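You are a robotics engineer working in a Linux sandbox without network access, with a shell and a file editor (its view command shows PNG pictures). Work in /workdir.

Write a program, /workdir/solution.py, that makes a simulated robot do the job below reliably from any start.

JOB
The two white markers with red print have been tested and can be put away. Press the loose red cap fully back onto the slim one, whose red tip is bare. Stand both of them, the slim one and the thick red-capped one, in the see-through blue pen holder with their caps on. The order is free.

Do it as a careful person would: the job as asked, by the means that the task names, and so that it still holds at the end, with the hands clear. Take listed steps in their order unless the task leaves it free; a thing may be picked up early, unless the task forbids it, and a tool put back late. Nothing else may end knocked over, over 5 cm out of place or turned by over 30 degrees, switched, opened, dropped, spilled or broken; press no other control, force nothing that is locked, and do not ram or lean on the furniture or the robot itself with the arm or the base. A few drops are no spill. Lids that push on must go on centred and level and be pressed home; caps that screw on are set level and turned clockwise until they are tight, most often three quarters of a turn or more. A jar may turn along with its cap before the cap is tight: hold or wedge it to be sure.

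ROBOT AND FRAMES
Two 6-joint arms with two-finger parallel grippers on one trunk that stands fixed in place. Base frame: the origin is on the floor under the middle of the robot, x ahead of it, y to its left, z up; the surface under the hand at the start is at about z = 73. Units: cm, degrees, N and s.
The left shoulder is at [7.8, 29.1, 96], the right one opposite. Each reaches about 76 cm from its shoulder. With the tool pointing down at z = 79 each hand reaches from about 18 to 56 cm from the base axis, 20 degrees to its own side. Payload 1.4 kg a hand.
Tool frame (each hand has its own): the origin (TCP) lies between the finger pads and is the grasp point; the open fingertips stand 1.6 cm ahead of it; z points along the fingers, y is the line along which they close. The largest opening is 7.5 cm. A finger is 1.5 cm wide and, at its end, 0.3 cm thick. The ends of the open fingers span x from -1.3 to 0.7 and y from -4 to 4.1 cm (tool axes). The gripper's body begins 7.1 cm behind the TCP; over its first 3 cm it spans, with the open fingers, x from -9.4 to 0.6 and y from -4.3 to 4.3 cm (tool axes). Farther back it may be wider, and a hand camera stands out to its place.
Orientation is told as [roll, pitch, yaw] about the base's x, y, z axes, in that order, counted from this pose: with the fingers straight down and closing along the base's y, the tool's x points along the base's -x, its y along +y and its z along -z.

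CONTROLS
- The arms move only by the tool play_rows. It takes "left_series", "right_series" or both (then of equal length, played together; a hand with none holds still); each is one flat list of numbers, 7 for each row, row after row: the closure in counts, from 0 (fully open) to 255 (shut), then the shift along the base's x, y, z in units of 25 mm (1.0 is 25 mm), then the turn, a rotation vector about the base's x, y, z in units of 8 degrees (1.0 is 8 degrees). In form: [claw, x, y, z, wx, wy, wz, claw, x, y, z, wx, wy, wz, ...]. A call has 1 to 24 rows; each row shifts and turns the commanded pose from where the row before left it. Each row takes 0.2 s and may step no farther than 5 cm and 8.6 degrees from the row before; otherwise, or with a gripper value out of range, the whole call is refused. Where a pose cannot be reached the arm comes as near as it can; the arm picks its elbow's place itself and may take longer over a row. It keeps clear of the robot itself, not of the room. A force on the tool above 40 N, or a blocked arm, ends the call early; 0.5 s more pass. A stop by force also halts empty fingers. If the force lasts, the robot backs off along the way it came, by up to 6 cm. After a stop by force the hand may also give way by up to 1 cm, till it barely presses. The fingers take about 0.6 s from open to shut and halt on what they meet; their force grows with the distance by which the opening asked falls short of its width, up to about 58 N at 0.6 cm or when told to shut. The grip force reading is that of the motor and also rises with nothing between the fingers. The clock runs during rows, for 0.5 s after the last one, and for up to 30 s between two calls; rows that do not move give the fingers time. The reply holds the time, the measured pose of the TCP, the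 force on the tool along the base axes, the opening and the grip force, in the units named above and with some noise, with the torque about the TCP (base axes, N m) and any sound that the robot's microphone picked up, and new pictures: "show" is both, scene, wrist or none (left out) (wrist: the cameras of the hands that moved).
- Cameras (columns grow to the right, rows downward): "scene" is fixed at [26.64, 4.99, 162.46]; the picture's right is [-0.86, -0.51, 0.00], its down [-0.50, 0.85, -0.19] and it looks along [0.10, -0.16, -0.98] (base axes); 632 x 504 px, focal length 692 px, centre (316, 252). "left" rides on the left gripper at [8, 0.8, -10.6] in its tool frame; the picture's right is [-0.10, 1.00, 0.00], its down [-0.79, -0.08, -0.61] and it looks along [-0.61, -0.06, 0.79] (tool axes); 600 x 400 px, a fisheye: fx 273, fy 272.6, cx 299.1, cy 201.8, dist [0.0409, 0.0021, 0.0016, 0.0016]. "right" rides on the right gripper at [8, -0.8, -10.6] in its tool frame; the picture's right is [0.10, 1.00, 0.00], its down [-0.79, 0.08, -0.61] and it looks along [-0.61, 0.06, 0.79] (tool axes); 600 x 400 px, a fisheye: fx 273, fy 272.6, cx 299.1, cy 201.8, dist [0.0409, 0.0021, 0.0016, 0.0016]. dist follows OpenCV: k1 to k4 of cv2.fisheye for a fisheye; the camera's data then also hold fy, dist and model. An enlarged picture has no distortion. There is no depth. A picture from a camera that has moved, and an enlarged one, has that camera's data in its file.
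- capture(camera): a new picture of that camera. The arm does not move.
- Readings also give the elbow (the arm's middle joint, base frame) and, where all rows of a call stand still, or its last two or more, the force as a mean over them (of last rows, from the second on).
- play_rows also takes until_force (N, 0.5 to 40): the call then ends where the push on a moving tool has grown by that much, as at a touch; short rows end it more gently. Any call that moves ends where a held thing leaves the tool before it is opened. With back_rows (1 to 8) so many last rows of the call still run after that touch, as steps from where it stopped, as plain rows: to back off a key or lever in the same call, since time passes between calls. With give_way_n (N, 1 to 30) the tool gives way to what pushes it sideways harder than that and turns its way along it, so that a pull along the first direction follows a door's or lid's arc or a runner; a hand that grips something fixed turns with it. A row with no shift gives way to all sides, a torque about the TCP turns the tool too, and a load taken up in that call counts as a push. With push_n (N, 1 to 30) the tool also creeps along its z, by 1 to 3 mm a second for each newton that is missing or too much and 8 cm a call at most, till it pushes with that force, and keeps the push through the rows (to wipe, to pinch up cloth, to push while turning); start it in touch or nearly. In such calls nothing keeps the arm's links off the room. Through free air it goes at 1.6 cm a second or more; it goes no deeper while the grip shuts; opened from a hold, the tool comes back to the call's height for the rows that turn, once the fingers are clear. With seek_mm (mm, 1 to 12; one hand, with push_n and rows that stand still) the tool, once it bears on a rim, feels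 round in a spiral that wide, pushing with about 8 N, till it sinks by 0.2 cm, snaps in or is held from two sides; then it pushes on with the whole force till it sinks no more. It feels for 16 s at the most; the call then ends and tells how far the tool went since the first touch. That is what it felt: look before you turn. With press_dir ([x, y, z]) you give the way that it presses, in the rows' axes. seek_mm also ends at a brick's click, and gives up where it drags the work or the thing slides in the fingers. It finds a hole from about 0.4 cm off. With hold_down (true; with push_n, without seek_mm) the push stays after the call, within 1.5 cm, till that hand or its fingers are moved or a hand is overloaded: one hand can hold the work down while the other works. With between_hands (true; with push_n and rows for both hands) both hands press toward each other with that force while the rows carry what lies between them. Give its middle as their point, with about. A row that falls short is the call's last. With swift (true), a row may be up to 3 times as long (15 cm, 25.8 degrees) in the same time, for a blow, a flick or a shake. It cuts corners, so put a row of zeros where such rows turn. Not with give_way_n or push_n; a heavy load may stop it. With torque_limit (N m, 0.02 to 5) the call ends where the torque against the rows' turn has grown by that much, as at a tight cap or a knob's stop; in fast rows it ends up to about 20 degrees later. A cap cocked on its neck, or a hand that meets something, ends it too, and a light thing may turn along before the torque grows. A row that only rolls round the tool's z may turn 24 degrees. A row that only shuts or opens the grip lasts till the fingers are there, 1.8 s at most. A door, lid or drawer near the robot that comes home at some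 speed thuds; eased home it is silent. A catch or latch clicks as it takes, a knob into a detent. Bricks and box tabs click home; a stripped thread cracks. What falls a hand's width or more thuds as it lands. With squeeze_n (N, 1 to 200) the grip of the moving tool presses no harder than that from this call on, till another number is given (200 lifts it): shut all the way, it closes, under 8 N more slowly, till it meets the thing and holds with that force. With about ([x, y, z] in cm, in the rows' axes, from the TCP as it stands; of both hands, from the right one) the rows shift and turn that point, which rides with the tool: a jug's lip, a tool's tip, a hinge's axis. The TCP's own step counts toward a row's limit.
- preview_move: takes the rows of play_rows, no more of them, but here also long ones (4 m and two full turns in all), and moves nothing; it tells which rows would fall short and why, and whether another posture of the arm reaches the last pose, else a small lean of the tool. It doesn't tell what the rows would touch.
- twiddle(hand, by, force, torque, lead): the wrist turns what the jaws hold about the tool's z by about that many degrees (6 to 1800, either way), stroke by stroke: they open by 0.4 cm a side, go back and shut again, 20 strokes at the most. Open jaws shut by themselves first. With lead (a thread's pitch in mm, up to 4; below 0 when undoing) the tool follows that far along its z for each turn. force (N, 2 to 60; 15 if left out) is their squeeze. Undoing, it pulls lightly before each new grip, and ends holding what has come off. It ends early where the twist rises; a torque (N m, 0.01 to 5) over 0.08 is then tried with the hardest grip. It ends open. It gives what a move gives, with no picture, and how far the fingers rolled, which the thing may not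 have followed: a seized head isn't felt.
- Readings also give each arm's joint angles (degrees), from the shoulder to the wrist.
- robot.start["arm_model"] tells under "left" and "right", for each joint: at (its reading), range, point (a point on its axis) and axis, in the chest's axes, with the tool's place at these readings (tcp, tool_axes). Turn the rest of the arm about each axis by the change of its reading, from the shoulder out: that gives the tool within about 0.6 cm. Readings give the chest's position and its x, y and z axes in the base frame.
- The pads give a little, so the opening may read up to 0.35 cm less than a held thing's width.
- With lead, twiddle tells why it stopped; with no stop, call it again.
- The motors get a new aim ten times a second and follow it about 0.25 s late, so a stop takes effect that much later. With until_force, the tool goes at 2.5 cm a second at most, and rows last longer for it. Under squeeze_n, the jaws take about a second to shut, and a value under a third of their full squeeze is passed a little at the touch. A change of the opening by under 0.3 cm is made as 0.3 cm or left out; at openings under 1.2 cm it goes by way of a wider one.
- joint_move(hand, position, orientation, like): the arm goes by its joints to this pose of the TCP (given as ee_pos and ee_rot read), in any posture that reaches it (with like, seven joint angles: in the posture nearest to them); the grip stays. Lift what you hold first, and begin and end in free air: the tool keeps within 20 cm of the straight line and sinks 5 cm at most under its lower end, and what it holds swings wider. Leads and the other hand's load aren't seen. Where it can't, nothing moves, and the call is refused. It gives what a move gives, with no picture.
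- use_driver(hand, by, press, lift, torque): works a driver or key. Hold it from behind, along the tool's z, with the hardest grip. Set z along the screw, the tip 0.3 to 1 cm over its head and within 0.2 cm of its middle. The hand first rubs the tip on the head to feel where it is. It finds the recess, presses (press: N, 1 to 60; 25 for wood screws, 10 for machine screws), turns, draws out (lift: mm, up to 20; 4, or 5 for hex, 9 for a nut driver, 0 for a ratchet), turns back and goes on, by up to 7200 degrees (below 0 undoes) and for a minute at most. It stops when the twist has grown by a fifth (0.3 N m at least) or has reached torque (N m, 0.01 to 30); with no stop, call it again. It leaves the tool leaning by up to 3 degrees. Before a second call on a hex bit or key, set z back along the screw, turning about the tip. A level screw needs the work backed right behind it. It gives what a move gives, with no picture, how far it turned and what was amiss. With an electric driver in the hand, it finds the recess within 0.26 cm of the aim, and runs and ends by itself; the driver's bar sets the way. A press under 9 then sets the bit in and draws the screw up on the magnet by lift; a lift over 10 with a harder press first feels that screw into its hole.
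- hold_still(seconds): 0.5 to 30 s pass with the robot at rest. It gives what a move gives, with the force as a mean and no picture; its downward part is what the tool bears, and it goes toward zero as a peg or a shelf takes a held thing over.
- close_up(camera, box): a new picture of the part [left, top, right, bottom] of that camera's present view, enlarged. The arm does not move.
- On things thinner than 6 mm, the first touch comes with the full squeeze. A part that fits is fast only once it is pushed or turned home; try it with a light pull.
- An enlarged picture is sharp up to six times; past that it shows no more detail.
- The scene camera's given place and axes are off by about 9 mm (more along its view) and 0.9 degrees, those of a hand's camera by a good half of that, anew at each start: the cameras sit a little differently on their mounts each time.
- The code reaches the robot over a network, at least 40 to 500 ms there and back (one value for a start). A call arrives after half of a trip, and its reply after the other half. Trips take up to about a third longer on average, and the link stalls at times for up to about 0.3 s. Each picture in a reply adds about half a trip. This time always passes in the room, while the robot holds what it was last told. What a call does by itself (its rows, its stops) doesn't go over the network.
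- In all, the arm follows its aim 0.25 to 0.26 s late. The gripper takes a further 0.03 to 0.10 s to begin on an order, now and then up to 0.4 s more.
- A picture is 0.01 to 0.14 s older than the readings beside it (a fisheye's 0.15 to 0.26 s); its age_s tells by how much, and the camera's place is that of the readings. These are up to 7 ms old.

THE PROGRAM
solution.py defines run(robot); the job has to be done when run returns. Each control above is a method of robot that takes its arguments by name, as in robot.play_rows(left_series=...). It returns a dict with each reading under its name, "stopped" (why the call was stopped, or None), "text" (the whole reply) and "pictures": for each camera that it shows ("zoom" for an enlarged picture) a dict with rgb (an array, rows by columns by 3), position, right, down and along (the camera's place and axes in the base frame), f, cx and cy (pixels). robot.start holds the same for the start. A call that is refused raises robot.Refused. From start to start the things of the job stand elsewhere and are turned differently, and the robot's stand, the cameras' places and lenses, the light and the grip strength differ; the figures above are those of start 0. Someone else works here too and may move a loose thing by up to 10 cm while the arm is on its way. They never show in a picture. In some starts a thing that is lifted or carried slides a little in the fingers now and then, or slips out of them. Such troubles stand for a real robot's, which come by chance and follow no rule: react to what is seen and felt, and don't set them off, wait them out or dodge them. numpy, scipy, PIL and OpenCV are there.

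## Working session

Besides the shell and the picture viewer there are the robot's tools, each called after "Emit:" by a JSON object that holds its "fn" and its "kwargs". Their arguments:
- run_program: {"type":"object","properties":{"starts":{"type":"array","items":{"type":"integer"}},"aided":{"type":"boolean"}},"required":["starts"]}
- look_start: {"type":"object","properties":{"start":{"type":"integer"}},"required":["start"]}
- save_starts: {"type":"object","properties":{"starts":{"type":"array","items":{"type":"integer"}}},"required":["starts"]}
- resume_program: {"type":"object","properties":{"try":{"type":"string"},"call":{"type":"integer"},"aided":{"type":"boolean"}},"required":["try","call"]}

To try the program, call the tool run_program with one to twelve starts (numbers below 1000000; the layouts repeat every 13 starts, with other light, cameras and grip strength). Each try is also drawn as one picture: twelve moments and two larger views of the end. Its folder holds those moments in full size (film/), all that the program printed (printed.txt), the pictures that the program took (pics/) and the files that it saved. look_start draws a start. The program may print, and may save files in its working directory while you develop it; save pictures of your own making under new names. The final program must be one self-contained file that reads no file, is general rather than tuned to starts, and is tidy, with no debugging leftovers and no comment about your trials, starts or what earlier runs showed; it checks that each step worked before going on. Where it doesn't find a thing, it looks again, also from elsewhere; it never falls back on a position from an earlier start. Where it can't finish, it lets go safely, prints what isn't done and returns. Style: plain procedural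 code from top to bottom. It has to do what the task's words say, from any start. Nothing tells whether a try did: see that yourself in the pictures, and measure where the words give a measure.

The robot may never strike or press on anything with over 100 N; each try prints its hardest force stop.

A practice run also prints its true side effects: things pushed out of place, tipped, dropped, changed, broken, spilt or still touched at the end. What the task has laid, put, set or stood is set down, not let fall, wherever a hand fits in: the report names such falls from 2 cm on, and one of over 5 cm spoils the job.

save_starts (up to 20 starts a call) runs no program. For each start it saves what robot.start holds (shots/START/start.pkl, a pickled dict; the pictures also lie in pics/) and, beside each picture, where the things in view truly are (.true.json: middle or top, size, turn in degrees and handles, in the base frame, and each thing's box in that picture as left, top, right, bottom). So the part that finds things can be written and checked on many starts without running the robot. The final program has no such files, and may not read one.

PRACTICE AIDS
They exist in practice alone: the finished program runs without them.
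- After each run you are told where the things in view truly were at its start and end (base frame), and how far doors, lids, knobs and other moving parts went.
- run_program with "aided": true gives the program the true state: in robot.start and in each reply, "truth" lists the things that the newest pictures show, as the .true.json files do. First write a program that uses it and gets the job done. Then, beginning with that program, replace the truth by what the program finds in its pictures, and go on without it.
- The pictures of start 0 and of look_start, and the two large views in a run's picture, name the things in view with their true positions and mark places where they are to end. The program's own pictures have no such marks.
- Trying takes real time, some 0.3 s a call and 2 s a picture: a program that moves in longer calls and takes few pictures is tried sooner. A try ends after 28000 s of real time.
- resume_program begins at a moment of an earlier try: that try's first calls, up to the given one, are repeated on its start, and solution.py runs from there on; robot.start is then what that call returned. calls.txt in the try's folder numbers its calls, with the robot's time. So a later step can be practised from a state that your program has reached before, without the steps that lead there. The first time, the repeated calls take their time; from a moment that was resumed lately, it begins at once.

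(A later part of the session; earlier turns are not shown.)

```bash
cd /workdir; cat src/b_vision.py src/d_look.py
```

```text
# ---------------------------------------------------------------- pictures

def camera_axes(view):
    return np.array([view["right"], view["down"], view["along"]], float)


def project(view, points):
    c = (np.asarray(points, float) - view["position"]) @ camera_axes(view).T
    x, y, z = c[..., 0], c[..., 1], c[..., 2]
    if view.get("model") == "fisheye":
        r = np.hypot(x, y) + 1e-9
        t = np.arctan2(r, z)
        k, t2 = view["dist"], t * t
        scale = t * (1 + t2 * (k[0] + t2 * (k[1] + t2 * (k[2] + t2 * k[3])))) / r
    else:
        scale = 1 / np.maximum(z, 1e-3)
    return np.stack([view["cx"] + view["f"] * scale * x, view["cy"] + view.get("fy", view["f"]) * scale * y], -1)


def on_plane(view, pixel, height):
    """Where the ray through a pixel meets the level plane at that height; None if it does not."""
    x, y = (pixel[0] - view["cx"]) / view["f"], (pixel[1] - view["cy"]) / view.get("fy", view["f"])
    ray = np.array([x, y, 1.0])
    if view.get("model") == "fisheye":
        r = np.hypot(x, y) + 1e-9
        t = r
        for _ in range(5):
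            t = r / np.polyval([*view["dist"][::-1], 1], t * t)
        ray = np.array([x / r * np.sin(t), y / r * np.sin(t), np.cos(t)])
    ray = unit(ray @ camera_axes(view))
    if ray[2] > -0.2:
        return None
    return view["position"] + ray * (height - view["position"][2]) / ray[2]


def in_picture(view, points, border=0):
    pixels = project(view, points)
    size = np.array(view["rgb"].shape[1::-1])
    return np.all((pixels >= border) & (pixels <= size - 1 - border), -1)


def make_view(picture):
    """A picture with its maps: kind (red, pale, either), tone (brightness, two hues), blue, its sheen, and wood."""
    view = dict(picture, position=np.array(picture["position"], float), blurred={})
    r, g, b = cv2.split(cv2.GaussianBlur(picture["rgb"].astype(np.float32), (0, 0), 0.6))
    wood = (b < 0.6 * g) & (r > 0.95 * g) & (r < 1.75 * g) & (r > 25)
    level = float(np.median(r[wood])) if wood.mean() > 0.03 else 90.0
    red = ramp((r - g - 0.6 * np.maximum(g - b, 0) - 1.8 * np.maximum(b - g, 0)) / (r + 12), 0.12, 0.34)
    pale = ramp(np.minimum(b, r * 1.25) / (np.maximum(r, b / 1.25) + 5), 0.45, 0.75) * ramp(g / level, 0.35, 0.7)
    pale *= (1 - red) * ramp(r / (g + 5), 1.65, 1.35)
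    teal = ramp((b - r) / (b + 25), 0.05, 0.17) * ramp((g - r) / (b + 25), 0.02, 0.1) * ramp(g / (b + 1), 0.55, 0.68)
    view["kind"] = np.dstack([red, pale, np.minimum(red + pale, 1)])
    view["tone"] = np.dstack([np.log(r + g + 25), 1.5 * np.log((b + 20) / (g + 20)), 1.5 * np.log((r + 20) / (g + 20))])
    view["blue"] = teal
    view["sheen"] = np.log(15 + np.minimum(np.minimum(b, 1.4 * g), 0.6 * b + 3 * np.maximum(b - r, 0)))
    view["wood"] = wood.astype(np.float32)
    view["level"] = level
    return view


def pixel_size(view, point):
    """Centimetres to a pixel at that point."""
    offset = point - view["position"]
    if view.get("model") == "fisheye":
        return np.linalg.norm(offset) / view["f"]
    return abs(offset @ view["along"]) / view["f"]


def sample(view, maps, points, blur):
    """The values of these maps at points in space, blurred by so many pixels."""
    step = int(np.clip(np.round(2 * np.log2(max(blur, 0.1))), -2, 9))
    pixels = project(view, points).astype(np.float32)
    values = []
    for name in maps:
        if (name, step) not in view["blurred"]:
            view["blurred"][name, step] = cv2.GaussianBlur(view[name].astype(np.float32), (0, 0), 2 ** (step / 2))
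        values.append(cv2.remap(view["blurred"][name, step], pixels[..., 0], pixels[..., 1], cv2.INTER_LINEAR,
                                borderMode=cv2.BORDER_REPLICATE))
    return values


def level_grid(xs, ys, height):
    x, y = np.meshgrid(xs, ys, indexing="ij")
    return np.dstack([x, y, np.full(x.shape, height)])


def optimise(score, spread, bands, first, prior=0.004):
    """Maximise score(offsets, band) by narrowing a cloud of guesses, band by band."""
    rng = np.random.default_rng(0)
    spread = np.asarray(spread, float)
    n = len(spread)
    mean, root = np.zeros(n), np.eye(n)
    for i, band in enumerate(bands):
        for j in range(7 if i < len(bands) - 1 else 11):
            z = mean + rng.standard_normal((first if i + j == 0 else 220, n)) @ root.T
            z[0] = mean
            best = z[np.argsort(prior * np.sum(z * z, 1) - score(z * spread, band))[:24]]
            offsets = best - (mean if i + j else best[:6].mean(0))
            covariance = offsets.T @ offsets / len(best)
            if i + j:
                covariance = 0.75 * covariance + 0.25 * root @ root.T
            mean, root = best[:12 if i + j else 6].mean(0), np.linalg.cholesky(covariance + 1e-8 * np.eye(n))
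        root = root * 1.5
    return mean * spread, float(score(mean[None] * spread, bands[-1])[0])


def mount_error(view, pose):
    """How far a hand's camera sits from its given place, in the tool frame, by where it sees the dark open fingers."""
    edge = np.concatenate([a + (b - a) * (np.arange(8)[:, None] + 0.5) / 8 for a, b in zip(FINGER, FINGER[1:])])
    ways, mirror = np.repeat(np.diff(FINGER, axis=0), 8, 0), np.array([1, -1, 1])
    points = pose[0] + np.r_[edge, edge * mirror] @ pose[1].T
    outward = unit(np.cross(points - view["position"], np.r_[ways, -ways * mirror] @ pose[1].T))
    pixel = pixel_size(view, pose[0])

    def contrast(x, band):
        shifted = points - (x @ pose[1].T)[:, None]
        outer, inner = (sample(view, ["rgb"], shifted + side * band * outward, 0.5 * band / pixel)[0].sum(-1) for side in (1, -1))
        return np.mean((outer - inner) / (outer + inner + 30), 1)

    error, score = optimise(contrast, [0.4] * 3, [0.4, 0.2, 0.1, 0.06], 800, 0.001)
    debug("mount", error, score)
    return error if score > 0.25 else np.zeros(3)


# ---------------------------------------------------------------- markers and the cap in a picture

def outline(name, spacing):
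    """Probes on a shape's outline: s, radius, sideways part, part along the axis, colour, is a seam, weight."""
    pieces = SHAPES[name]
    probes = []
    for s0, s1, r0, r1, colour in pieces:
        n = max(1, int(round((s1 - s0) / spacing)))
        weight = (s1 - s0) / n * (2 if r0 < 0.2 else 1)
        for t in (np.arange(n) + 0.5) / n:
            probes += [(s0 + t * (s1 - s0), r0 + t * (r1 - r0), side, 0, colour, 0, weight) for side in (-1, 1)]
    rims = [(0.0, pieces[0][2], -1, pieces[0][4], 0), (pieces[-1][1], pieces[-1][3], 1, pieces[-1][4], 0)]
    if len(pieces) > 1:
        rims.append((pieces[-1][0], pieces[-1][2], -1, RED, 1))
    for s, radius, way, colour, seam in rims:
        for a in np.radians([-40, -15, 15, 40]):
            probes.append((s, radius, np.sin(a), way * np.cos(a), colour, seam, 0.35 if radius < 0.2 or name == "cap" else 0.7))
    return np.array(probes)


def outline_points(view, probes, feet, axes):
    """For each guess and each probe: the point on the outline as this camera sees it, and the way out there."""
    s, radius, side, end, _, seam = (probes[:, i][None, :, None] for i in range(6))
    axes = axes[:, None]
    centres = feet[:, None] + axes * s
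    rays = unit(centres - view["position"])
    sideways = unit(np.cross(axes, rays))
    away = np.where((seam > 0) | (end * np.sum(axes * rays, -1, keepdims=True) > 0), 1, -1)
    points = centres + radius * (side * sideways + np.abs(end) * away * np.cross(axes, sideways))
    flat = np.where(end == 0, 1, np.abs(np.sum(axes * rays, -1, keepdims=True)))
    return points, unit(flat * side * sideways + end * np.cross(rays, sideways))


def outline_scores(view, probes, feet, axes, band):
    """For each guess and each probe: is there an edge, with the thing's colour on its inner side?"""
    points, normals = outline_points(view, probes, feet, axes)
    pixel = pixel_size(view, points[0].mean(0))
    band = max(band, 1.2 * pixel)
    depth = np.minimum(band, np.maximum(probes[:, 1], 0.3 * np.abs(probes[:, 3])))[:, None]
    inner, inner_tone = sample(view, ("kind", "tone"), points - normals * depth, 0.5 * band / pixel)
    outer, outer_tone = sample(view, ("kind", "tone"), points + normals * band, 0.5 * band / pixel)
    index, colour = np.arange(len(probes)), probes[:, 4].astype(int)
    inner, outer = inner[:, index, colour], outer[:, index, colour]
    step = np.maximum(np.linalg.norm(inner_tone - outer_tone, axis=-1) - 0.08, 0)
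    edge = step / (step + 0.25) * np.where(colour == RED, 0.7 * inner, 0.35 + 0.55 * inner)
    return edge + (1 - edge) * np.maximum(inner - outer, 0)


def snap_to_edges(view, probes, placed, x, spread):
    """Refine the offsets x by least squares on the picture's nearest edges, with the spread as what was known before."""
    for _ in range(3):
        nudged = x + np.r_[np.zeros((1, len(x))), np.diag(0.01 * spread)]
        points, normals = outline_points(view, probes, *placed(nudged))
        pixel = pixel_size(view, points[0].mean(0))
        reach = max(0.13, 3 * pixel)
        steps = np.linspace(-reach, reach, 25)
        profile = sample(view, ["rgb"], points[0][:, None] + normals[0][:, None] * steps[:, None], 0.012 / pixel + 0.5)[0]
        slope = np.linalg.norm(np.gradient(profile, axis=1), axis=-1) * np.cos(steps / reach)
        peak = np.maximum(slope - 0.65 * slope.max(1, keepdims=True), 0) + 1e-9
        misses = peak @ steps / peak.sum(1)
        trust = probes[:, 6] / probes[:, 6].sum() * outline_scores(view, probes, *placed(x[None]), 0.12)[0]
        # The last unknown is by how much all edges seem to lie too far out.
        slopes = np.c_[100 * np.sum((points[1:] - points[0]) * normals[0], -1).T, np.full(len(probes), 0.012)]
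        before, step, noise = np.r_[x / (spread + 1e-9), 0], np.zeros(len(x) + 1), 0.015 + 0.4 * pixel
        for _ in range(5):
            weights = 12 * trust / (noise ** 2 + 0.5 * (misses - slopes @ step) ** 2)
            step = np.linalg.solve(slopes.T * weights @ slopes + np.eye(len(step)), slopes.T * weights @ misses - before)
        x = x + step[:-1] * spread
    debug_edges(probes, misses - slopes[:, :-1] @ step[:-1], trust)
    return x


def fit_thing(view, guess, shift, swing, bands, normal=None, span=None, pivot=None):
    """Fit a shape to a picture, or only its part within span.

    shift: the spread of its place (cm) along its axis, along normal and square to both;
    swing: the spread of its axis (degrees) in the last two directions, about pivot. normal is level if left out."""
    debug_args(view, guess, shift, swing, bands, normal, span, pivot)
    name, axis = guess["name"], guess["axis"]
    span = span or (0, LENGTH[name])
    probes = outline(name, (span[1] - span[0]) / 26)
    keep = (probes[:, 0] >= span[0]) & (probes[:, 0] <= span[1])
    shown = keep & in_picture(view, guess["foot"] + probes[:, :1] * axis, 3)
    if probes[shown, 6].sum() < 0.4 * probes[keep, 6].sum():
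        return dict(guess, score=0.0)
    probes = probes[shown]
    weights = probes[:, 6] / probes[:, 6].sum()
    pivot = pivot or weights @ probes[:, 0]
    if normal is None:
        normal = [0, 1, 0] if stands(guess) else np.cross(UP, axis)
    directions, spread = frame(axis, normal).T, np.array([*shift, *swing], float)

    def placed(x):
        axes = unit(axis + np.radians(x[:, 3:]) @ directions[1:])
        return along(guess, pivot) + x[:, :3] @ directions - pivot * axes, axes

    def scores(x, band):
        return outline_scores(view, probes, *placed(x), band) @ weights

    x, score = optimise(scores, spread, bands, 1500 if max(shift) < 1 else 4000)
    snapped = snap_to_edges(view, probes, placed, x, spread)[None]
    feet, axes = placed(snapped if scores(snapped, bands[-1])[0] > 0.75 * score else x[None])
    debug_fit(view, [make_thing(name, feet[0], axes[0], score)], name)
    return make_thing(name, feet[0], axes[0], score)


def fit_upright_marker(view, guess):
    """Fit a marker that hangs by its cap: first the red seam, then the white body, which may hardly stand out."""
    seam = SHAPES[guess["name"]][-1][0]
    normal = np.cross(UP, along(guess, seam) - view["position"])
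    cap = fit_thing(view, guess, [1.3, 1.6, 0.0], [1, 0], [0.8, 0.45, 0.25, 0.12], normal, (seam, seam + 1.5))
    guess = dict(guess, foot=along(cap, seam) - seam * guess["axis"])
    marker = fit_thing(view, guess, [0.08, 0.06, 0.6], [3.5, 1], [0.16, 0.12, 0.08], normal, (0, seam + 1.5), seam)
    debug("   seam", cap["score"], "body", marker["score"])
    return dict(marker, score=cap["score"])


def mouth_first(view, cap):
    """The lying cap with its axis from the wider end, its mouth, to the closed one."""
    sideways = unit(np.cross(cap["axis"], middle(cap) - view["position"]))
    radii = np.linspace(0.45, 0.85, 41)
    widths = []
    for stations in (np.linspace(0.1, 0.25, 5), CAP_LENGTH - np.linspace(0.1, 0.25, 5)):
        lines = [along(cap, stations[:, None, None]) + side * sideways * radii[:, None] for side in (-1, 1)]
        slopes = [np.linalg.norm(np.gradient(sample(view, ["tone"], line, 1)[0][..., 1:].mean(0), axis=0), axis=-1) for line in lines]
        widths.append(sum(radii[np.argmax(slope)] for slope in slopes))
    debug("   widths", widths)
    return cap if widths[0] >= widths[1] else dict(cap, foot=along(cap, CAP_LENGTH), axis=-cap["axis"])


def clip_direction(view, cap):
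    """The way from a standing cap's axis to its clip, whose top shows as a red speck with two sharp sides."""
    ring = heading(np.arange(0, 360, 3.0))
    points = along(cap, 3.9) + np.linspace(0.65, 0.95, 9)[:, None, None] * ring
    red = sample(view, ["rgb"], points, 0.02 / pixel_size(view, cap["foot"]))[0] @ [1, -1, 0]
    rise = np.roll(red, -1, 1) - np.roll(red, 1, 1)
    return ring[np.argmax(np.maximum(np.minimum(np.roll(rise, 5, 1), -np.roll(rise, -5, 1)), 0).mean(0))]


def red_spots(view, height):
    """Places at that height where the picture shows something red, the largest first."""
    _, _, stats, centres = cv2.connectedComponentsWithStats((view["kind"][..., RED] > 0.55).astype(np.uint8))
    spots = []
    for i in 1 + np.argsort(-stats[1:, 4]):
        point = on_plane(view, centres[i], height)
        if point is not None and 12 < point[0] < 75 and abs(point[1]) < 50:
            if stats[i, 4] >= 2 and 0.06 < stats[i, 4] * pixel_size(view, point) ** 2 < 16:
                spots.append(point)
    return spots[:14]


def rough_guesses(view, name, standing):
    """Likely places of a thing on the desk, one for each red spot, the best first."""
    probes = outline(name, 0.7)
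    weights = probes[:, 6] / probes[:, 6].sum()
    guesses = []
    for spot in red_spots(view, DESK + (CAP_LENGTH / 2 if standing else RADIUS[name])):
        if standing:
            feet = spot + level_grid(np.linspace(-1, 1, 9), np.linspace(-1, 1, 9), -CAP_LENGTH / 2).reshape(-1, 3)
            axes = np.tile(UP, (len(feet), 1))
        else:
            a, s, d = map(np.ravel, np.meshgrid(np.arange(0, 360, 5.0), np.arange(0.2, LENGTH[name], 0.6), [-0.2, 0.2]))
            axes = heading(a)
            feet = spot - axes * s[:, None] + heading(a + 90) * d[:, None]
        scores = outline_scores(view, probes, feet, axes, 0.4) @ weights
        best = int(np.argmax(scores))
        guesses.append(make_thing(name, feet[best], axes[best], float(scores[best])))
    distinct = []
    for guess in sorted(guesses, key=lambda g: -g["score"]):
        if all(np.linalg.norm(middle(guess) - middle(other)) > 1.5 for other in distinct):
            distinct.append(guess)
    return distinct


# ---------------------------------------------------------------- the holder and the free desk in a picture

def blue_spots(view):
    """Places where the picture shows much of the holder's blue, the bluest first."""
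    grid = level_grid(np.arange(15, 80, 0.5), np.arange(-45, 45, 0.5), RIM - 2)
    blue = sample(view, ["blue"], grid, 0.5)[0] * in_picture(view, grid)
    density = cv2.GaussianBlur(blue, (0, 0), 4)
    peaks = np.argwhere((density == cv2.dilate(density, np.ones((17, 17)))) & (density > 0.05))
    return [grid[i, j] + 2 * UP for i, j in sorted(peaks, key=lambda at: -density[tuple(at)])[:3]]


def cross_marks():
    """Points on the dividers' top edges, from the middle of the holder's rim."""
    spokes = [heading(a) * r for a in SPOKES for r in np.linspace(0.7, 3.8, 8)]
    return np.array(spokes + [heading(a + side) * SPOKE_LENGTH for a in SPOKES for side in (-8, -5, 5, 8)])


def fit_holder(view, centre, reach, doubt, known_spin=None):
    """The middle of the holder's rim, its turn and its axis, from the thin blue lines of the dividers' top edges.

    doubt: the spread of the camera's tilt (degrees)."""
    debug_args(view, centre, reach, doubt, known_spin)
    pixel, marks = pixel_size(view, centre), cross_marks()
    disc = cv2.getStructuringElement(cv2.MORPH_ELLIPSE, (max(5, int(0.45 / pixel) | 1),) * 2)
    lines = ramp(cv2.morphologyEx(view["sheen"], cv2.MORPH_TOPHAT, disc), 0.02, 0.1) * cv2.dilate(view["blue"], disc)
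    view = dict(view, lines=np.pad(lines[1:-1, 1:-1], 1), blurred={})

    def match(points, band):
        return np.tanh(2.5 * np.sqrt(band / 0.05) * sample(view, ["lines"], points, band / pixel)[0]).mean(1)

    offsets = np.arange(-reach, reach, 0.25)
    grid = level_grid(centre[0] + offsets, centre[1] + offsets, RIM).reshape(-1, 3)
    spins = np.arange(0, 90, 4.0) if known_spin is None else known_spin + np.arange(-12, 13, 4.0)
    scores = np.array([match(grid[:, None] + marks[:32] @ turn(UP, spin).T, 0.1) for spin in spins])
    starts, best = [], None
    for _ in range(3):
        i, j = np.unravel_index(np.argmax(scores), scores.shape)
        starts += [(grid[j], spins[i] + quarter) for quarter in ((0, 90, 180, 270) if known_spin is None else [0])]
        scores[:, np.linalg.norm(grid - grid[j], axis=1) < 0.7] = 0
    for top, spin in starts:
        shifts = np.array([[1, 0, 0], [0, 1, 0], unit(top - view["position"])])

        def score(x, band):
            R = Rotation.from_rotvec(np.radians(x[:, 3:])).as_matrix() @ turn(UP, spin)
            points = (top + x[:, :3] @ shifts)[:, None] + marks @ R.transpose(0, 2, 1)
            return (match(points, band) + sample(view, ["lines"], points, 1.5 * band / pixel)[0].mean(1)) / 1.9

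        x, value = optimise(score, [0.2, 0.2, 2, doubt, doubt, 3], [0.2, 0.1, 0.05], 800)
        if best is None or value > best["score"]:
            best = {"top": top + x[:3] @ shifts, "spin": spin + x[5], "score": value,
                    "axis": Rotation.from_rotvec(np.radians([x[3], x[4], 0])).apply(UP)}
    debug_fit(view, [best], "holder")
    return best


def free_desk(view, things):
    """For cells of half a centimetre, the distance to the nearest one that is neither bare desk nor one of these things."""
    wood = view["wood"].copy()
    for thing in things:
        a, b = project(view, ends(thing)).astype(int).tolist()
        cv2.line(wood, a, b, 1.0, int(3.4 / pixel_size(view, thing["foot"])))
    grid = level_grid(np.arange(0, 80, 0.5), np.arange(-50, 50, 0.5), DESK)
    bare = sample({**view, "wood": wood, "blurred": {}}, ["wood"], grid, 0.4 / pixel_size(view, grid[70, 100]))[0] > 0.5
    return 0.5 * cv2.distanceTransform((bare & in_picture(view, grid)).astype(np.uint8), cv2.DIST_L2, 5)


# ---------------------------------------------------------------- looking

def mounted_view(camera, picture):
    """The view of a new picture, from where its camera truly sits."""
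    view = make_view(picture)
    if camera in HANDS:
        view["position"] += hand_pose(camera)[1] @ state["mount"][camera]
    return view


def look(camera):
    reply = state["robot"].capture(camera=camera)
    debug_count(reply)
    return mounted_view(camera, reply["pictures"][camera])


def camera_view(camera, pose=None):
    """A camera's data as it stands now, or with its hand at that pose."""
    view = state["cameras"][camera]
    if camera not in HANDS:
        return view
    (p, R), (offset, axes) = pose or hand_pose(camera), state["lens"][camera]
    right, down, ahead = axes @ R.T
    return dict(view, position=p + R @ offset, right=right, down=down, along=ahead)


def look_closely(camera, points, margin):
    """An enlarged view of these points, with margin (cm) all round; the plain view if they fill it."""
    view, points = camera_view(camera), np.array(points)
    pixels, size = project(view, points), np.array(view["rgb"].shape[1::-1])
    pad = margin / pixel_size(view, points.mean(0))
    low, high = np.maximum(pixels.min(0) - pad, 0), np.minimum(pixels.max(0) + pad, size)
    if np.min(high - low) < 12 or np.max(high - low) > 330:
        return look(camera)
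    reply = state["robot"].close_up(camera=camera, box=[int(v) for v in (*low, *high)])
    debug_count(reply)
    return mounted_view(camera, reply["pictures"]["zoom"])


def viewing_pose(hand, target, bearing, slope, distance):
    """The pose from which the hand's camera sees the target along that bearing, looking down at that slope."""
    def sight(degrees):
        return heading(bearing) * np.cos(np.radians(degrees)) - UP * np.sin(np.radians(degrees))

    offset, axes = state["lens"][hand]
    ahead, right = sight(slope - 20), heading(bearing + 90)
    R = Rotation.from_matrix(np.array([right, np.cross(ahead, right), ahead]).T @ axes).as_matrix()
    return target - distance * sight(slope) - R @ offset, R


def on_desk(thing, view):
    """The thing slid along the line of sight to where it rests on the desk."""
    name, ray = thing["name"], middle(thing) - view["position"]
    height, axis = (LENGTH[name] / 2, UP) if stands(thing) else (RADIUS[name], unit(across(thing["axis"], UP)))
    centre = view["position"] + ray * (DESK + height - view["position"][2]) / ray[2]
    return make_thing(name, centre - axis * LENGTH[name] / 2, axis, thing["score"])


def is_taken(view, guess):
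    """Is the guess's red part just the sight of another thing that is known?"""
    pixel = project(view, along(guess, LENGTH[guess["name"]] - (0.4 if guess["name"] == "bare" else 2.1)))
    known = [ends(thing) for thing in state["things"].values()]
    known += [ends(in_hand(hand)) for hand in HANDS if state["held"][hand]]
    reaches = [1.3] * len(known)
    if state["stored"] and state["holder"]:
        known.append([state["holder"]["top"] - 8 * UP, state["holder"]["top"] + 2 * UP])
        reaches.append(HOLDER_RADIUS)
    return any(segment_distance(pixel, *project(view, line)) * pixel_size(view, line[1]) < reach
               for line, reach in zip(known, reaches))


def find_thing(camera, view, name):
    """The thing as it lies or stands on the desk; None if this camera does not show it."""
    guesses = rough_guesses(view, name, False) + (rough_guesses(view, name, True) if name == "cap" else [])
    guesses = [guess for guess in guesses if guess["score"] > 0.2 and not is_taken(view, guess)]
    guesses.sort(key=lambda guess: 0.25 * stands(guess) - guess["score"])  # a standing cap's outline also fits into a lying cap
    fits = []
    for guess in guesses[:4]:
        if fits and max(fit["score"] for fit in fits) > SURE:
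            break
        close = look_closely(camera, ends(guess), 2.5)
        fit = fit_thing(close, guess, [0.6, 0.5, 0.8], [2 if stands(guess) else 6, 2], [0.4, 0.2, 0.1])
        fits.append(on_desk(mouth_first(close, fit) if name == "cap" and not stands(fit) else fit, close))
        if stands(fit):
            fits[-1]["clip"] = clip_direction(close, fit)
            debug("   clip", fits[-1]["clip"])
        debug("   find", camera, "rough", guess["score"], show(fits[-1]))
    return max((fit for fit in fits if fit["score"] > FOUND), key=lambda fit: fit["score"], default=None)


def find_holder(camera, view):
    for spot in blue_spots(view):
        close = look_closely(camera, [spot], 9)
        holder = fit_holder(close, spot, 4, 3 if camera in HANDS else 0.7)
        debug("   holder", holder)
        if holder["score"] > FOUND:
            ray = holder["top"] - close["position"]
            return dict(holder, top=holder["top"] + ray * (RIM - holder["top"][2]) / ray[2])
    return None


def lookouts():
    """Poses from which the hands' cameras see the working part of the desk."""
    return [(hand, viewing_pose(hand, np.array([x, y, DESK]), bearing, 60, 32))
            for hand, x, y, bearing in [("right", 46, -12, 20), ("left", 46, 8, -25), ("right", 56, -8, 25), ("left", 54, 18, -10)]]


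def survey(names, wanted):
    """Look for the holder and these things with the scene camera; if a wanted one is missing, with the hands' too."""
    for hand in HANDS:
        park(hand)
    state["things"], state["holder"] = {}, None
    for camera, pose in [("scene", None)] + lookouts():
        if pose and not travel(camera, pose):
            continue
        view = look(camera)
        state["holder"] = state["holder"] or find_holder(camera, view)
        for name in names:
            thing = state["things"].get(name) or find_thing(camera, view, name)
            if thing:
                state["things"][name] = thing
        if pose:
            park(camera)
        else:
            state["free"] = free_desk(view, state["things"].values())
        if state["holder"] and all(name in state["things"] for name in wanted):
            return


def check_grip(hand, sideways=0.07):
    """Measure how the held thing sits in the fingers. False if it is not there."""
    if not state["held"][hand]:
        return False
    pose = hand_pose(hand)
    guess = to_base(state["held"][hand], pose)
    view = look_closely(hand, ends(guess), 2)
    span, depth, swing = ((0, CLIP), 0.1, 1) if guess["name"] == "cap" else (None, 0.2, 2)
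    fit = fit_thing(view, guess, [0.6, sideways, depth], [6 * sideways, swing], [0.4, 0.2, 0.1, 0.05], pose[1][:, 1], span)
    debug("   grip", hand, state["held"][hand], "->", to_tool(fit, pose), "gap", finger_gap(hand))
    if fit["score"] > AS_EXPECTED:
        state["held"][hand] = to_tool(fit, pose)
    return fit["score"] > AS_EXPECTED


def offset_by_sights(sights, doubt):
    """How one upright thing is offset from another and how it leans from it, out of two views.

    Each sight (line of sight, offset, lean) counts only across its line. doubt draws the lean toward none."""
    rows, offsets, leans = [], [], []
    for ray, offset, lean in sights:
        _, upward, sideways = frame(unit(ray), UP).T
        rows += [sideways, 0.3 * upward]
        offsets += [row @ offset for row in rows[-2:]]
        leans.append(sideways @ lean)
    offset = np.linalg.lstsq(np.array(rows), np.array(offsets), rcond=None)[0]
    lean = np.linalg.lstsq(np.r_[rows[::2], doubt * np.eye(3)], np.r_[leans, 0, 0, 0], rcond=None)[0]
    debug("   offset", offset, "resid", np.array(rows) @ offset - offsets, "tilts", np.degrees(leans), "lean", np.degrees(lean))
    return offset, lean
```

```bash
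cd /workdir; cat src/e_plan.py src/g_run.py
```

```text
# ---------------------------------------------------------------- choosing grips and places

def grip_at(name, s, slope):
    """A thing in the tool frame, pinched at s, its axis turned by slope from the tool's x toward the wrist."""
    axis = np.array([np.cos(np.radians(slope)), 0.0, -np.sin(np.radians(slope))])
    return make_thing(name, PAD - s * axis, axis)


def placing_pose(held, foot, axis, side):
    """The tool's pose that puts the held thing there, with the fingers closing along side."""
    R = frame(axis, side) @ frame(held["axis"], [0, 1, 0]).T
    return foot - R @ held["foot"], R


def closing_sides(held, thing):
    """Directions in which the fingers may close on a thing on the desk, each with a cost."""
    if stands(thing):
        clip = thing.get("clip", UP)  # a cap that is pinched on its clip may shoot out
        return [(3 * ramp(abs(side @ clip), 0.4, 0.9) ** 2 + 0.5 * (side @ clip) ** 2, side) for side in heading(np.arange(0, 360, 10.0))]
    level = np.cross(thing["axis"], UP) * np.sign(held["axis"][0])
    return [((roll / 10) ** 2, turn(thing["axis"], roll) @ level) for roll in (0, -7, 7, -14, 14)]


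def free_room(points):
    """The least distance from these points to where the desk is not bare."""
    cells = np.clip((2 * np.array(points)[:, :2] + [0, 100]).astype(int), 0, np.array(state["free"].shape) - 1)
    return float(state["free"][cells[:, 0], cells[:, 1]].min(initial=10))


def crowding(spheres, pose):
    """A cost for the hand's low parts coming near other things on the desk."""
    points, radii = placed_spheres(spheres, pose)
    return np.exp(-free_room(points[points[:, 2] - radii < DESK + 2.7]))


def nearness(hand, pose, spheres):
    """A cost for the arm coming near the other one where that is parked."""
    other = other_hand(hand)
    parked = arm_spheres(other, parking_pose(other), hand_spheres(OPENING, state["held"][other]))
    return np.exp((5 - distance_between(arm_spheres(hand, raised(pose, 6), spheres), parked)) / 1.5)


def risk(hand, pose, rise, spheres, ignore=None):
    """How cramped the hand is at the pose, and its joints up to `rise` over it; infinite where it cannot be."""
    joints = joint_margin(hand, pose)
    if joints < 2:
        return np.inf
    points, radii = placed_spheres(spheres, pose)
    margins = np.array([(min(joints, joint_margin(hand, raised(pose, rise))) - 2) / 6,
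                        (clearance(points, radii, ignore) - 0.2) / 1.3,
                        (np.min((points[:, 2] - radii)[6:]) - DESK - 0.2) / 0.8])
    return float(np.exp(-margins) @ [2, 4, 1]) if margins.min() > 0 else np.inf


def cheapest(options):
    """The option whose first item, its cost, is least; None if none is feasible. After failures the choice varies."""
    return min((option for option in options if option[0] < np.inf), default=None,
               key=lambda option: option[0] + 0.5 * state["failures"] * state["dice"].random())


def best_grasp(thing, grips):
    """Of the grips (cost, hand, thing in the tool frame), the easiest here: cost, hand, grip and closing side."""
    spheres, options = hand_spheres(OPENING), []
    for later, hand, held in grips:
        for extra, side in closing_sides(held, thing):
            pose = placing_pose(held, thing["foot"], thing["axis"], side)
            cost = later + extra + risk(hand, pose, 7, spheres, thing["name"])
            if cost < np.inf:
                options.append((cost + 1.5 * crowding(spheres, pose) + nearness(hand, pose, spheres), hand, held, side))
    return cheapest(options)


def best_place(hand, grips):
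    """Where to put the held thing down so that it can be taken with one of the grips: cost and tool pose."""
    held, spheres, options = state["held"][hand], hand_spheres(OPENING), []
    name = held["name"]
    standing = name == "cap" and abs(held["axis"][2]) > 0.5
    for centre in level_grid(np.arange(29, 47, 4.0), np.arange(-18, 19, 4.0), DESK).reshape(-1, 3):
        for axis in [UP] if standing else heading(np.arange(0, 360, 30.0)):
            thing = make_thing(name, centre if standing else centre + RADIUS[name] * UP - axis * LENGTH[name] / 2, axis)
            points = np.linspace(*ends(thing), 6)
            room = min(free_room(points) + 1, clearance(points, np.zeros(6)))
            for extra, side in closing_sides(held, thing)[::2 if standing else 5] * (room > 1):
                pose = placing_pose(held, thing["foot"], axis, side)
                cost = risk(hand, pose, 5, spheres) + 2 * np.exp(1 - room / 1.5) + 2 * crowding(spheres, pose)
                cost += nearness(hand, pose, spheres) + np.linalg.norm(pose[0] - hand_pose(hand)[0]) / 200
                options.append((cost, pose, thing))
    ranked = []
    for cost, pose, thing in sorted((o for o in options if o[0] < np.inf), key=lambda option: option[0])[:120]:
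        again = best_grasp(thing, grips)
        ranked.append((cost + (again[0] if again else 5 + angle(thing["axis"], [0, -1, 0]) / 30), pose))
    return cheapest(ranked)


def compartments(holder):
    """Offsets from the holder's axis to the middle of each of its empty compartments."""
    offsets = 2.46 * heading(holder["spin"] + (SPOKES + np.r_[SPOKES[1:], 360]) / 2)
    return [o for o in offsets if all(np.linalg.norm(o - used) > 1.8 for used in state["stored"].values())]


def best_insertion(hand, held):
    """How to stand the held marker in the holder: cost, the compartment's offset and the closing side."""
    spheres, options = hand_spheres(OPENING - 1), []
    inward = heading(-65.0 if hand == "left" else 65.0)  # fingers that point this way leave room for the other hand to watch
    for offset in compartments(state["holder"]):
        foot = state["holder"]["top"] + offset - (RIM - HOLDER_FLOOR) * UP
        for side in heading(np.arange(0, 360, 10.0)):
            pose = placing_pose(held, foot, UP, side)
            cost = risk(hand, pose, 17, spheres)
            if cost < np.inf:
                cost += 0.5 * risk(hand, (pose[0] - 5 * pose[1][:, 2], pose[1]), 4, spheres)
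                cost += 0.6 * (1 - pose[1][:, 2] @ inward) + 0.03 * (2.46 - offset @ pose[1][:, 2]) * (not state["stored"])
                options.append((cost, offset, side))
    return cheapest(options)


def storing_grips(name):
    """Grips by the cap's end that let a hand stand the marker in the holder."""
    grips = [(hand, grip_at(name, 12.2, slope)) for hand in HANDS for slope in (156, 164, 172)]
    plans = [best_insertion(hand, held) for hand, held in grips]
    least = min((plan[0] for plan in plans if plan), default=0)
    return [(plan[0] - least, *grip) for plan, grip in zip(plans, grips) if plan]


def moving_grips(thing):
    """Grips from above with which a free hand can move a thing to a better place."""
    name = thing["name"]
    holds = [(2.8, 100), (2.8, 112)] if stands(thing) else [(LENGTH[name] * part, slope) for part in (0.35, 0.5, 0.65)
                                                           for slope in (-15, 0, 20, 160, 180, 195)]
    return [(0.0, hand, grip_at(name, *hold)) for hand in HANDS if not state["held"][hand] for hold in holds]


def standing_grips():
    """The grip that lets the right hand stand the bare marker on the desk, with its neck free."""
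    return [(0.0, "right", grip_at("bare", 7.5, 20))]


def capping_grips():
    """Grips from above that let the left hand push the cap on."""
    return [(0.0, "left", grip_at("cap", 2.8, 112)), (0.3, "left", grip_at("cap", 2.8, 118))]


def righting_grips():
    """Slanting grips that let a free hand stand a lying cap on its mouth."""
    return [(0.0, hand, grip_at("cap", 3.4, 144)) for hand in HANDS if not state["held"][hand]]


def best_lookouts(hand, working_pose):
    """Two poses, well apart, from which the hand's camera watches the other hand work over the holder, with their cost."""
    worker, spheres, choices = other_hand(hand), hand_spheres(7.5), []
    busy = [arm_spheres(worker, raised(working_pose, -drop), hand_spheres(OPENING, state["held"][worker])) for drop in (0, 13)]
    ahead = unit(across(working_pose[1][:, 2], UP))
    for bearing in np.arange(-110, 111, 10.0):
        options = []
        for slope in (30, 38, 46, 54):
            for distance in (26, 30, 34, 40):
                pose = viewing_pose(hand, state["holder"]["top"], bearing, slope, distance)
                cost = risk(hand, pose, 0, spheres)
                if cost < np.inf:
                    room = min(distance_between(arm_spheres(hand, pose, spheres), arm) for arm in busy)
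                    cost += np.exp((3 - room) / 1.5) + (heading(bearing) @ ahead) ** 4 + distance / 30 + abs(slope - 42) / 40
                    options.append((cost if room > 3 else np.inf, bearing, pose))
        choices += filter(None, [cheapest(options)])
    return cheapest([(a[0] + b[0] + 0.6 / np.sin(np.radians(a[1] - b[1])) ** 2, a[2], b[2])
                     for a in choices for b in choices if 20 <= a[1] - b[1] <= 120])


def best_capping():
    """Where the right hand stands the marker and how the left brings the cap: cost, spot and both closing sides."""
    marker, cap = state["held"]["right"], state["held"]["left"]
    if (PAD - marker["foot"]) @ marker["axis"] > SHOULDER - 1.2:  # the fingers are where the cap has to go
        return None
    spheres, options = hand_spheres(1.2), []
    for spot in level_grid(np.arange(27, 40, 2.0), np.arange(-8, 11, 2.0), DESK).reshape(-1, 3):
        for marker_side in heading(np.arange(18, 31, 4.0)):
            below = placing_pose(marker, spot, UP, marker_side)
            cost = risk("right", below, 4, spheres) + np.exp(1.5 - free_room([spot]))
            cost += 0.5 * np.exp(-free_room([below[0] + below[1] @ [-9.4, 0, -7.1]]) / 2)
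            for cap_side in heading(np.arange(-55, -29, 5.0)) if cost < np.inf else []:
                above = placing_pose(cap, spot + SHOULDER * UP, UP, cap_side)
                hands = distance_between(placed_spheres(spheres, below), placed_spheres(spheres, above))
                arms = distance_between(arm_spheres("right", below, spheres[:0]), arm_spheres("left", above, spheres[:0]))
                cramped = 2 * np.exp(-hands) + np.exp((6 - arms) / 2)
                options.append((cost + risk("left", above, 8, spheres) + cramped, spot, marker_side, cap_side))
    return cheapest(options)


# ---------------------------------------------------------------- the job

def begin(robot):
    start = robot.start
    state.clear()
    state.update(robot=robot, reply=start, cameras=start["pictures"], things={}, holder=None, free=None,
                 stored={}, capped=False, snapped=False, failures=0, dice=np.random.default_rng(0),
                 arm={}, aim={}, slack={}, claw={}, mount={}, lens={}, held=dict.fromkeys(HANDS))
    for hand in HANDS:
        picture = start["pictures"][hand]
        p, R = hand_pose(hand)
        take_aim(hand)
        state["arm"][hand] = make_arm(start, hand)
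        state["claw"][hand] = 0
        state["mount"][hand] = mount_error(make_view(picture), (p, R))
        state["lens"][hand] = R.T @ (picture["position"] - p) + state["mount"][hand], camera_axes(picture) @ R


def attempt(tries, step, *arguments):
    """Try a step till it works, so many times at most."""
    for failures in range(tries):
        state["failures"] = failures
        try:
            if step(*arguments):
                return True
        except state["robot"].Refused as refusal:
            print("A call was refused:", refusal)
        debug("FAILED", step.__name__, arguments)
    return False


def empty_hands():
    """Put down what the hands still hold: on a free part of the desk, else right below."""
    for hand in HANDS:
        if state["held"][hand] and not attempt(3, put_down, hand, []):
            lowest = min(end[2] for end in ends(in_hand(hand)))
            set_down(hand, raised(hand_pose(hand), DESK + 0.5 - lowest))
        park(hand)
    return True


def run(robot):
    begin(robot)
    for _ in range(ROUNDS):
        if "thick" not in state["stored"]:
            attempt(TRIES, store_marker, "thick")
            attempt(2, empty_hands)
        if not state["capped"] and not attempt(TRIES, cap_marker):
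            attempt(2, empty_hands)
        if state["capped"] and "slim" not in state["stored"]:
            attempt(TRIES, store_marker, "slim")
            attempt(2, empty_hands)
        attempt(1, look_for_strays, list(state["stored"]))
        if len(state["stored"]) == 2:
            break
    debug_truth("red ink", "slim permanent marker cap", "pen holder")
    if not state["capped"]:
        print("Not done: the cap is not on the slim marker.")
    for name in ("thick", "slim"):
        if name not in state["stored"]:
            print(f"Not done: the {name} marker does not stand in the holder.")
```

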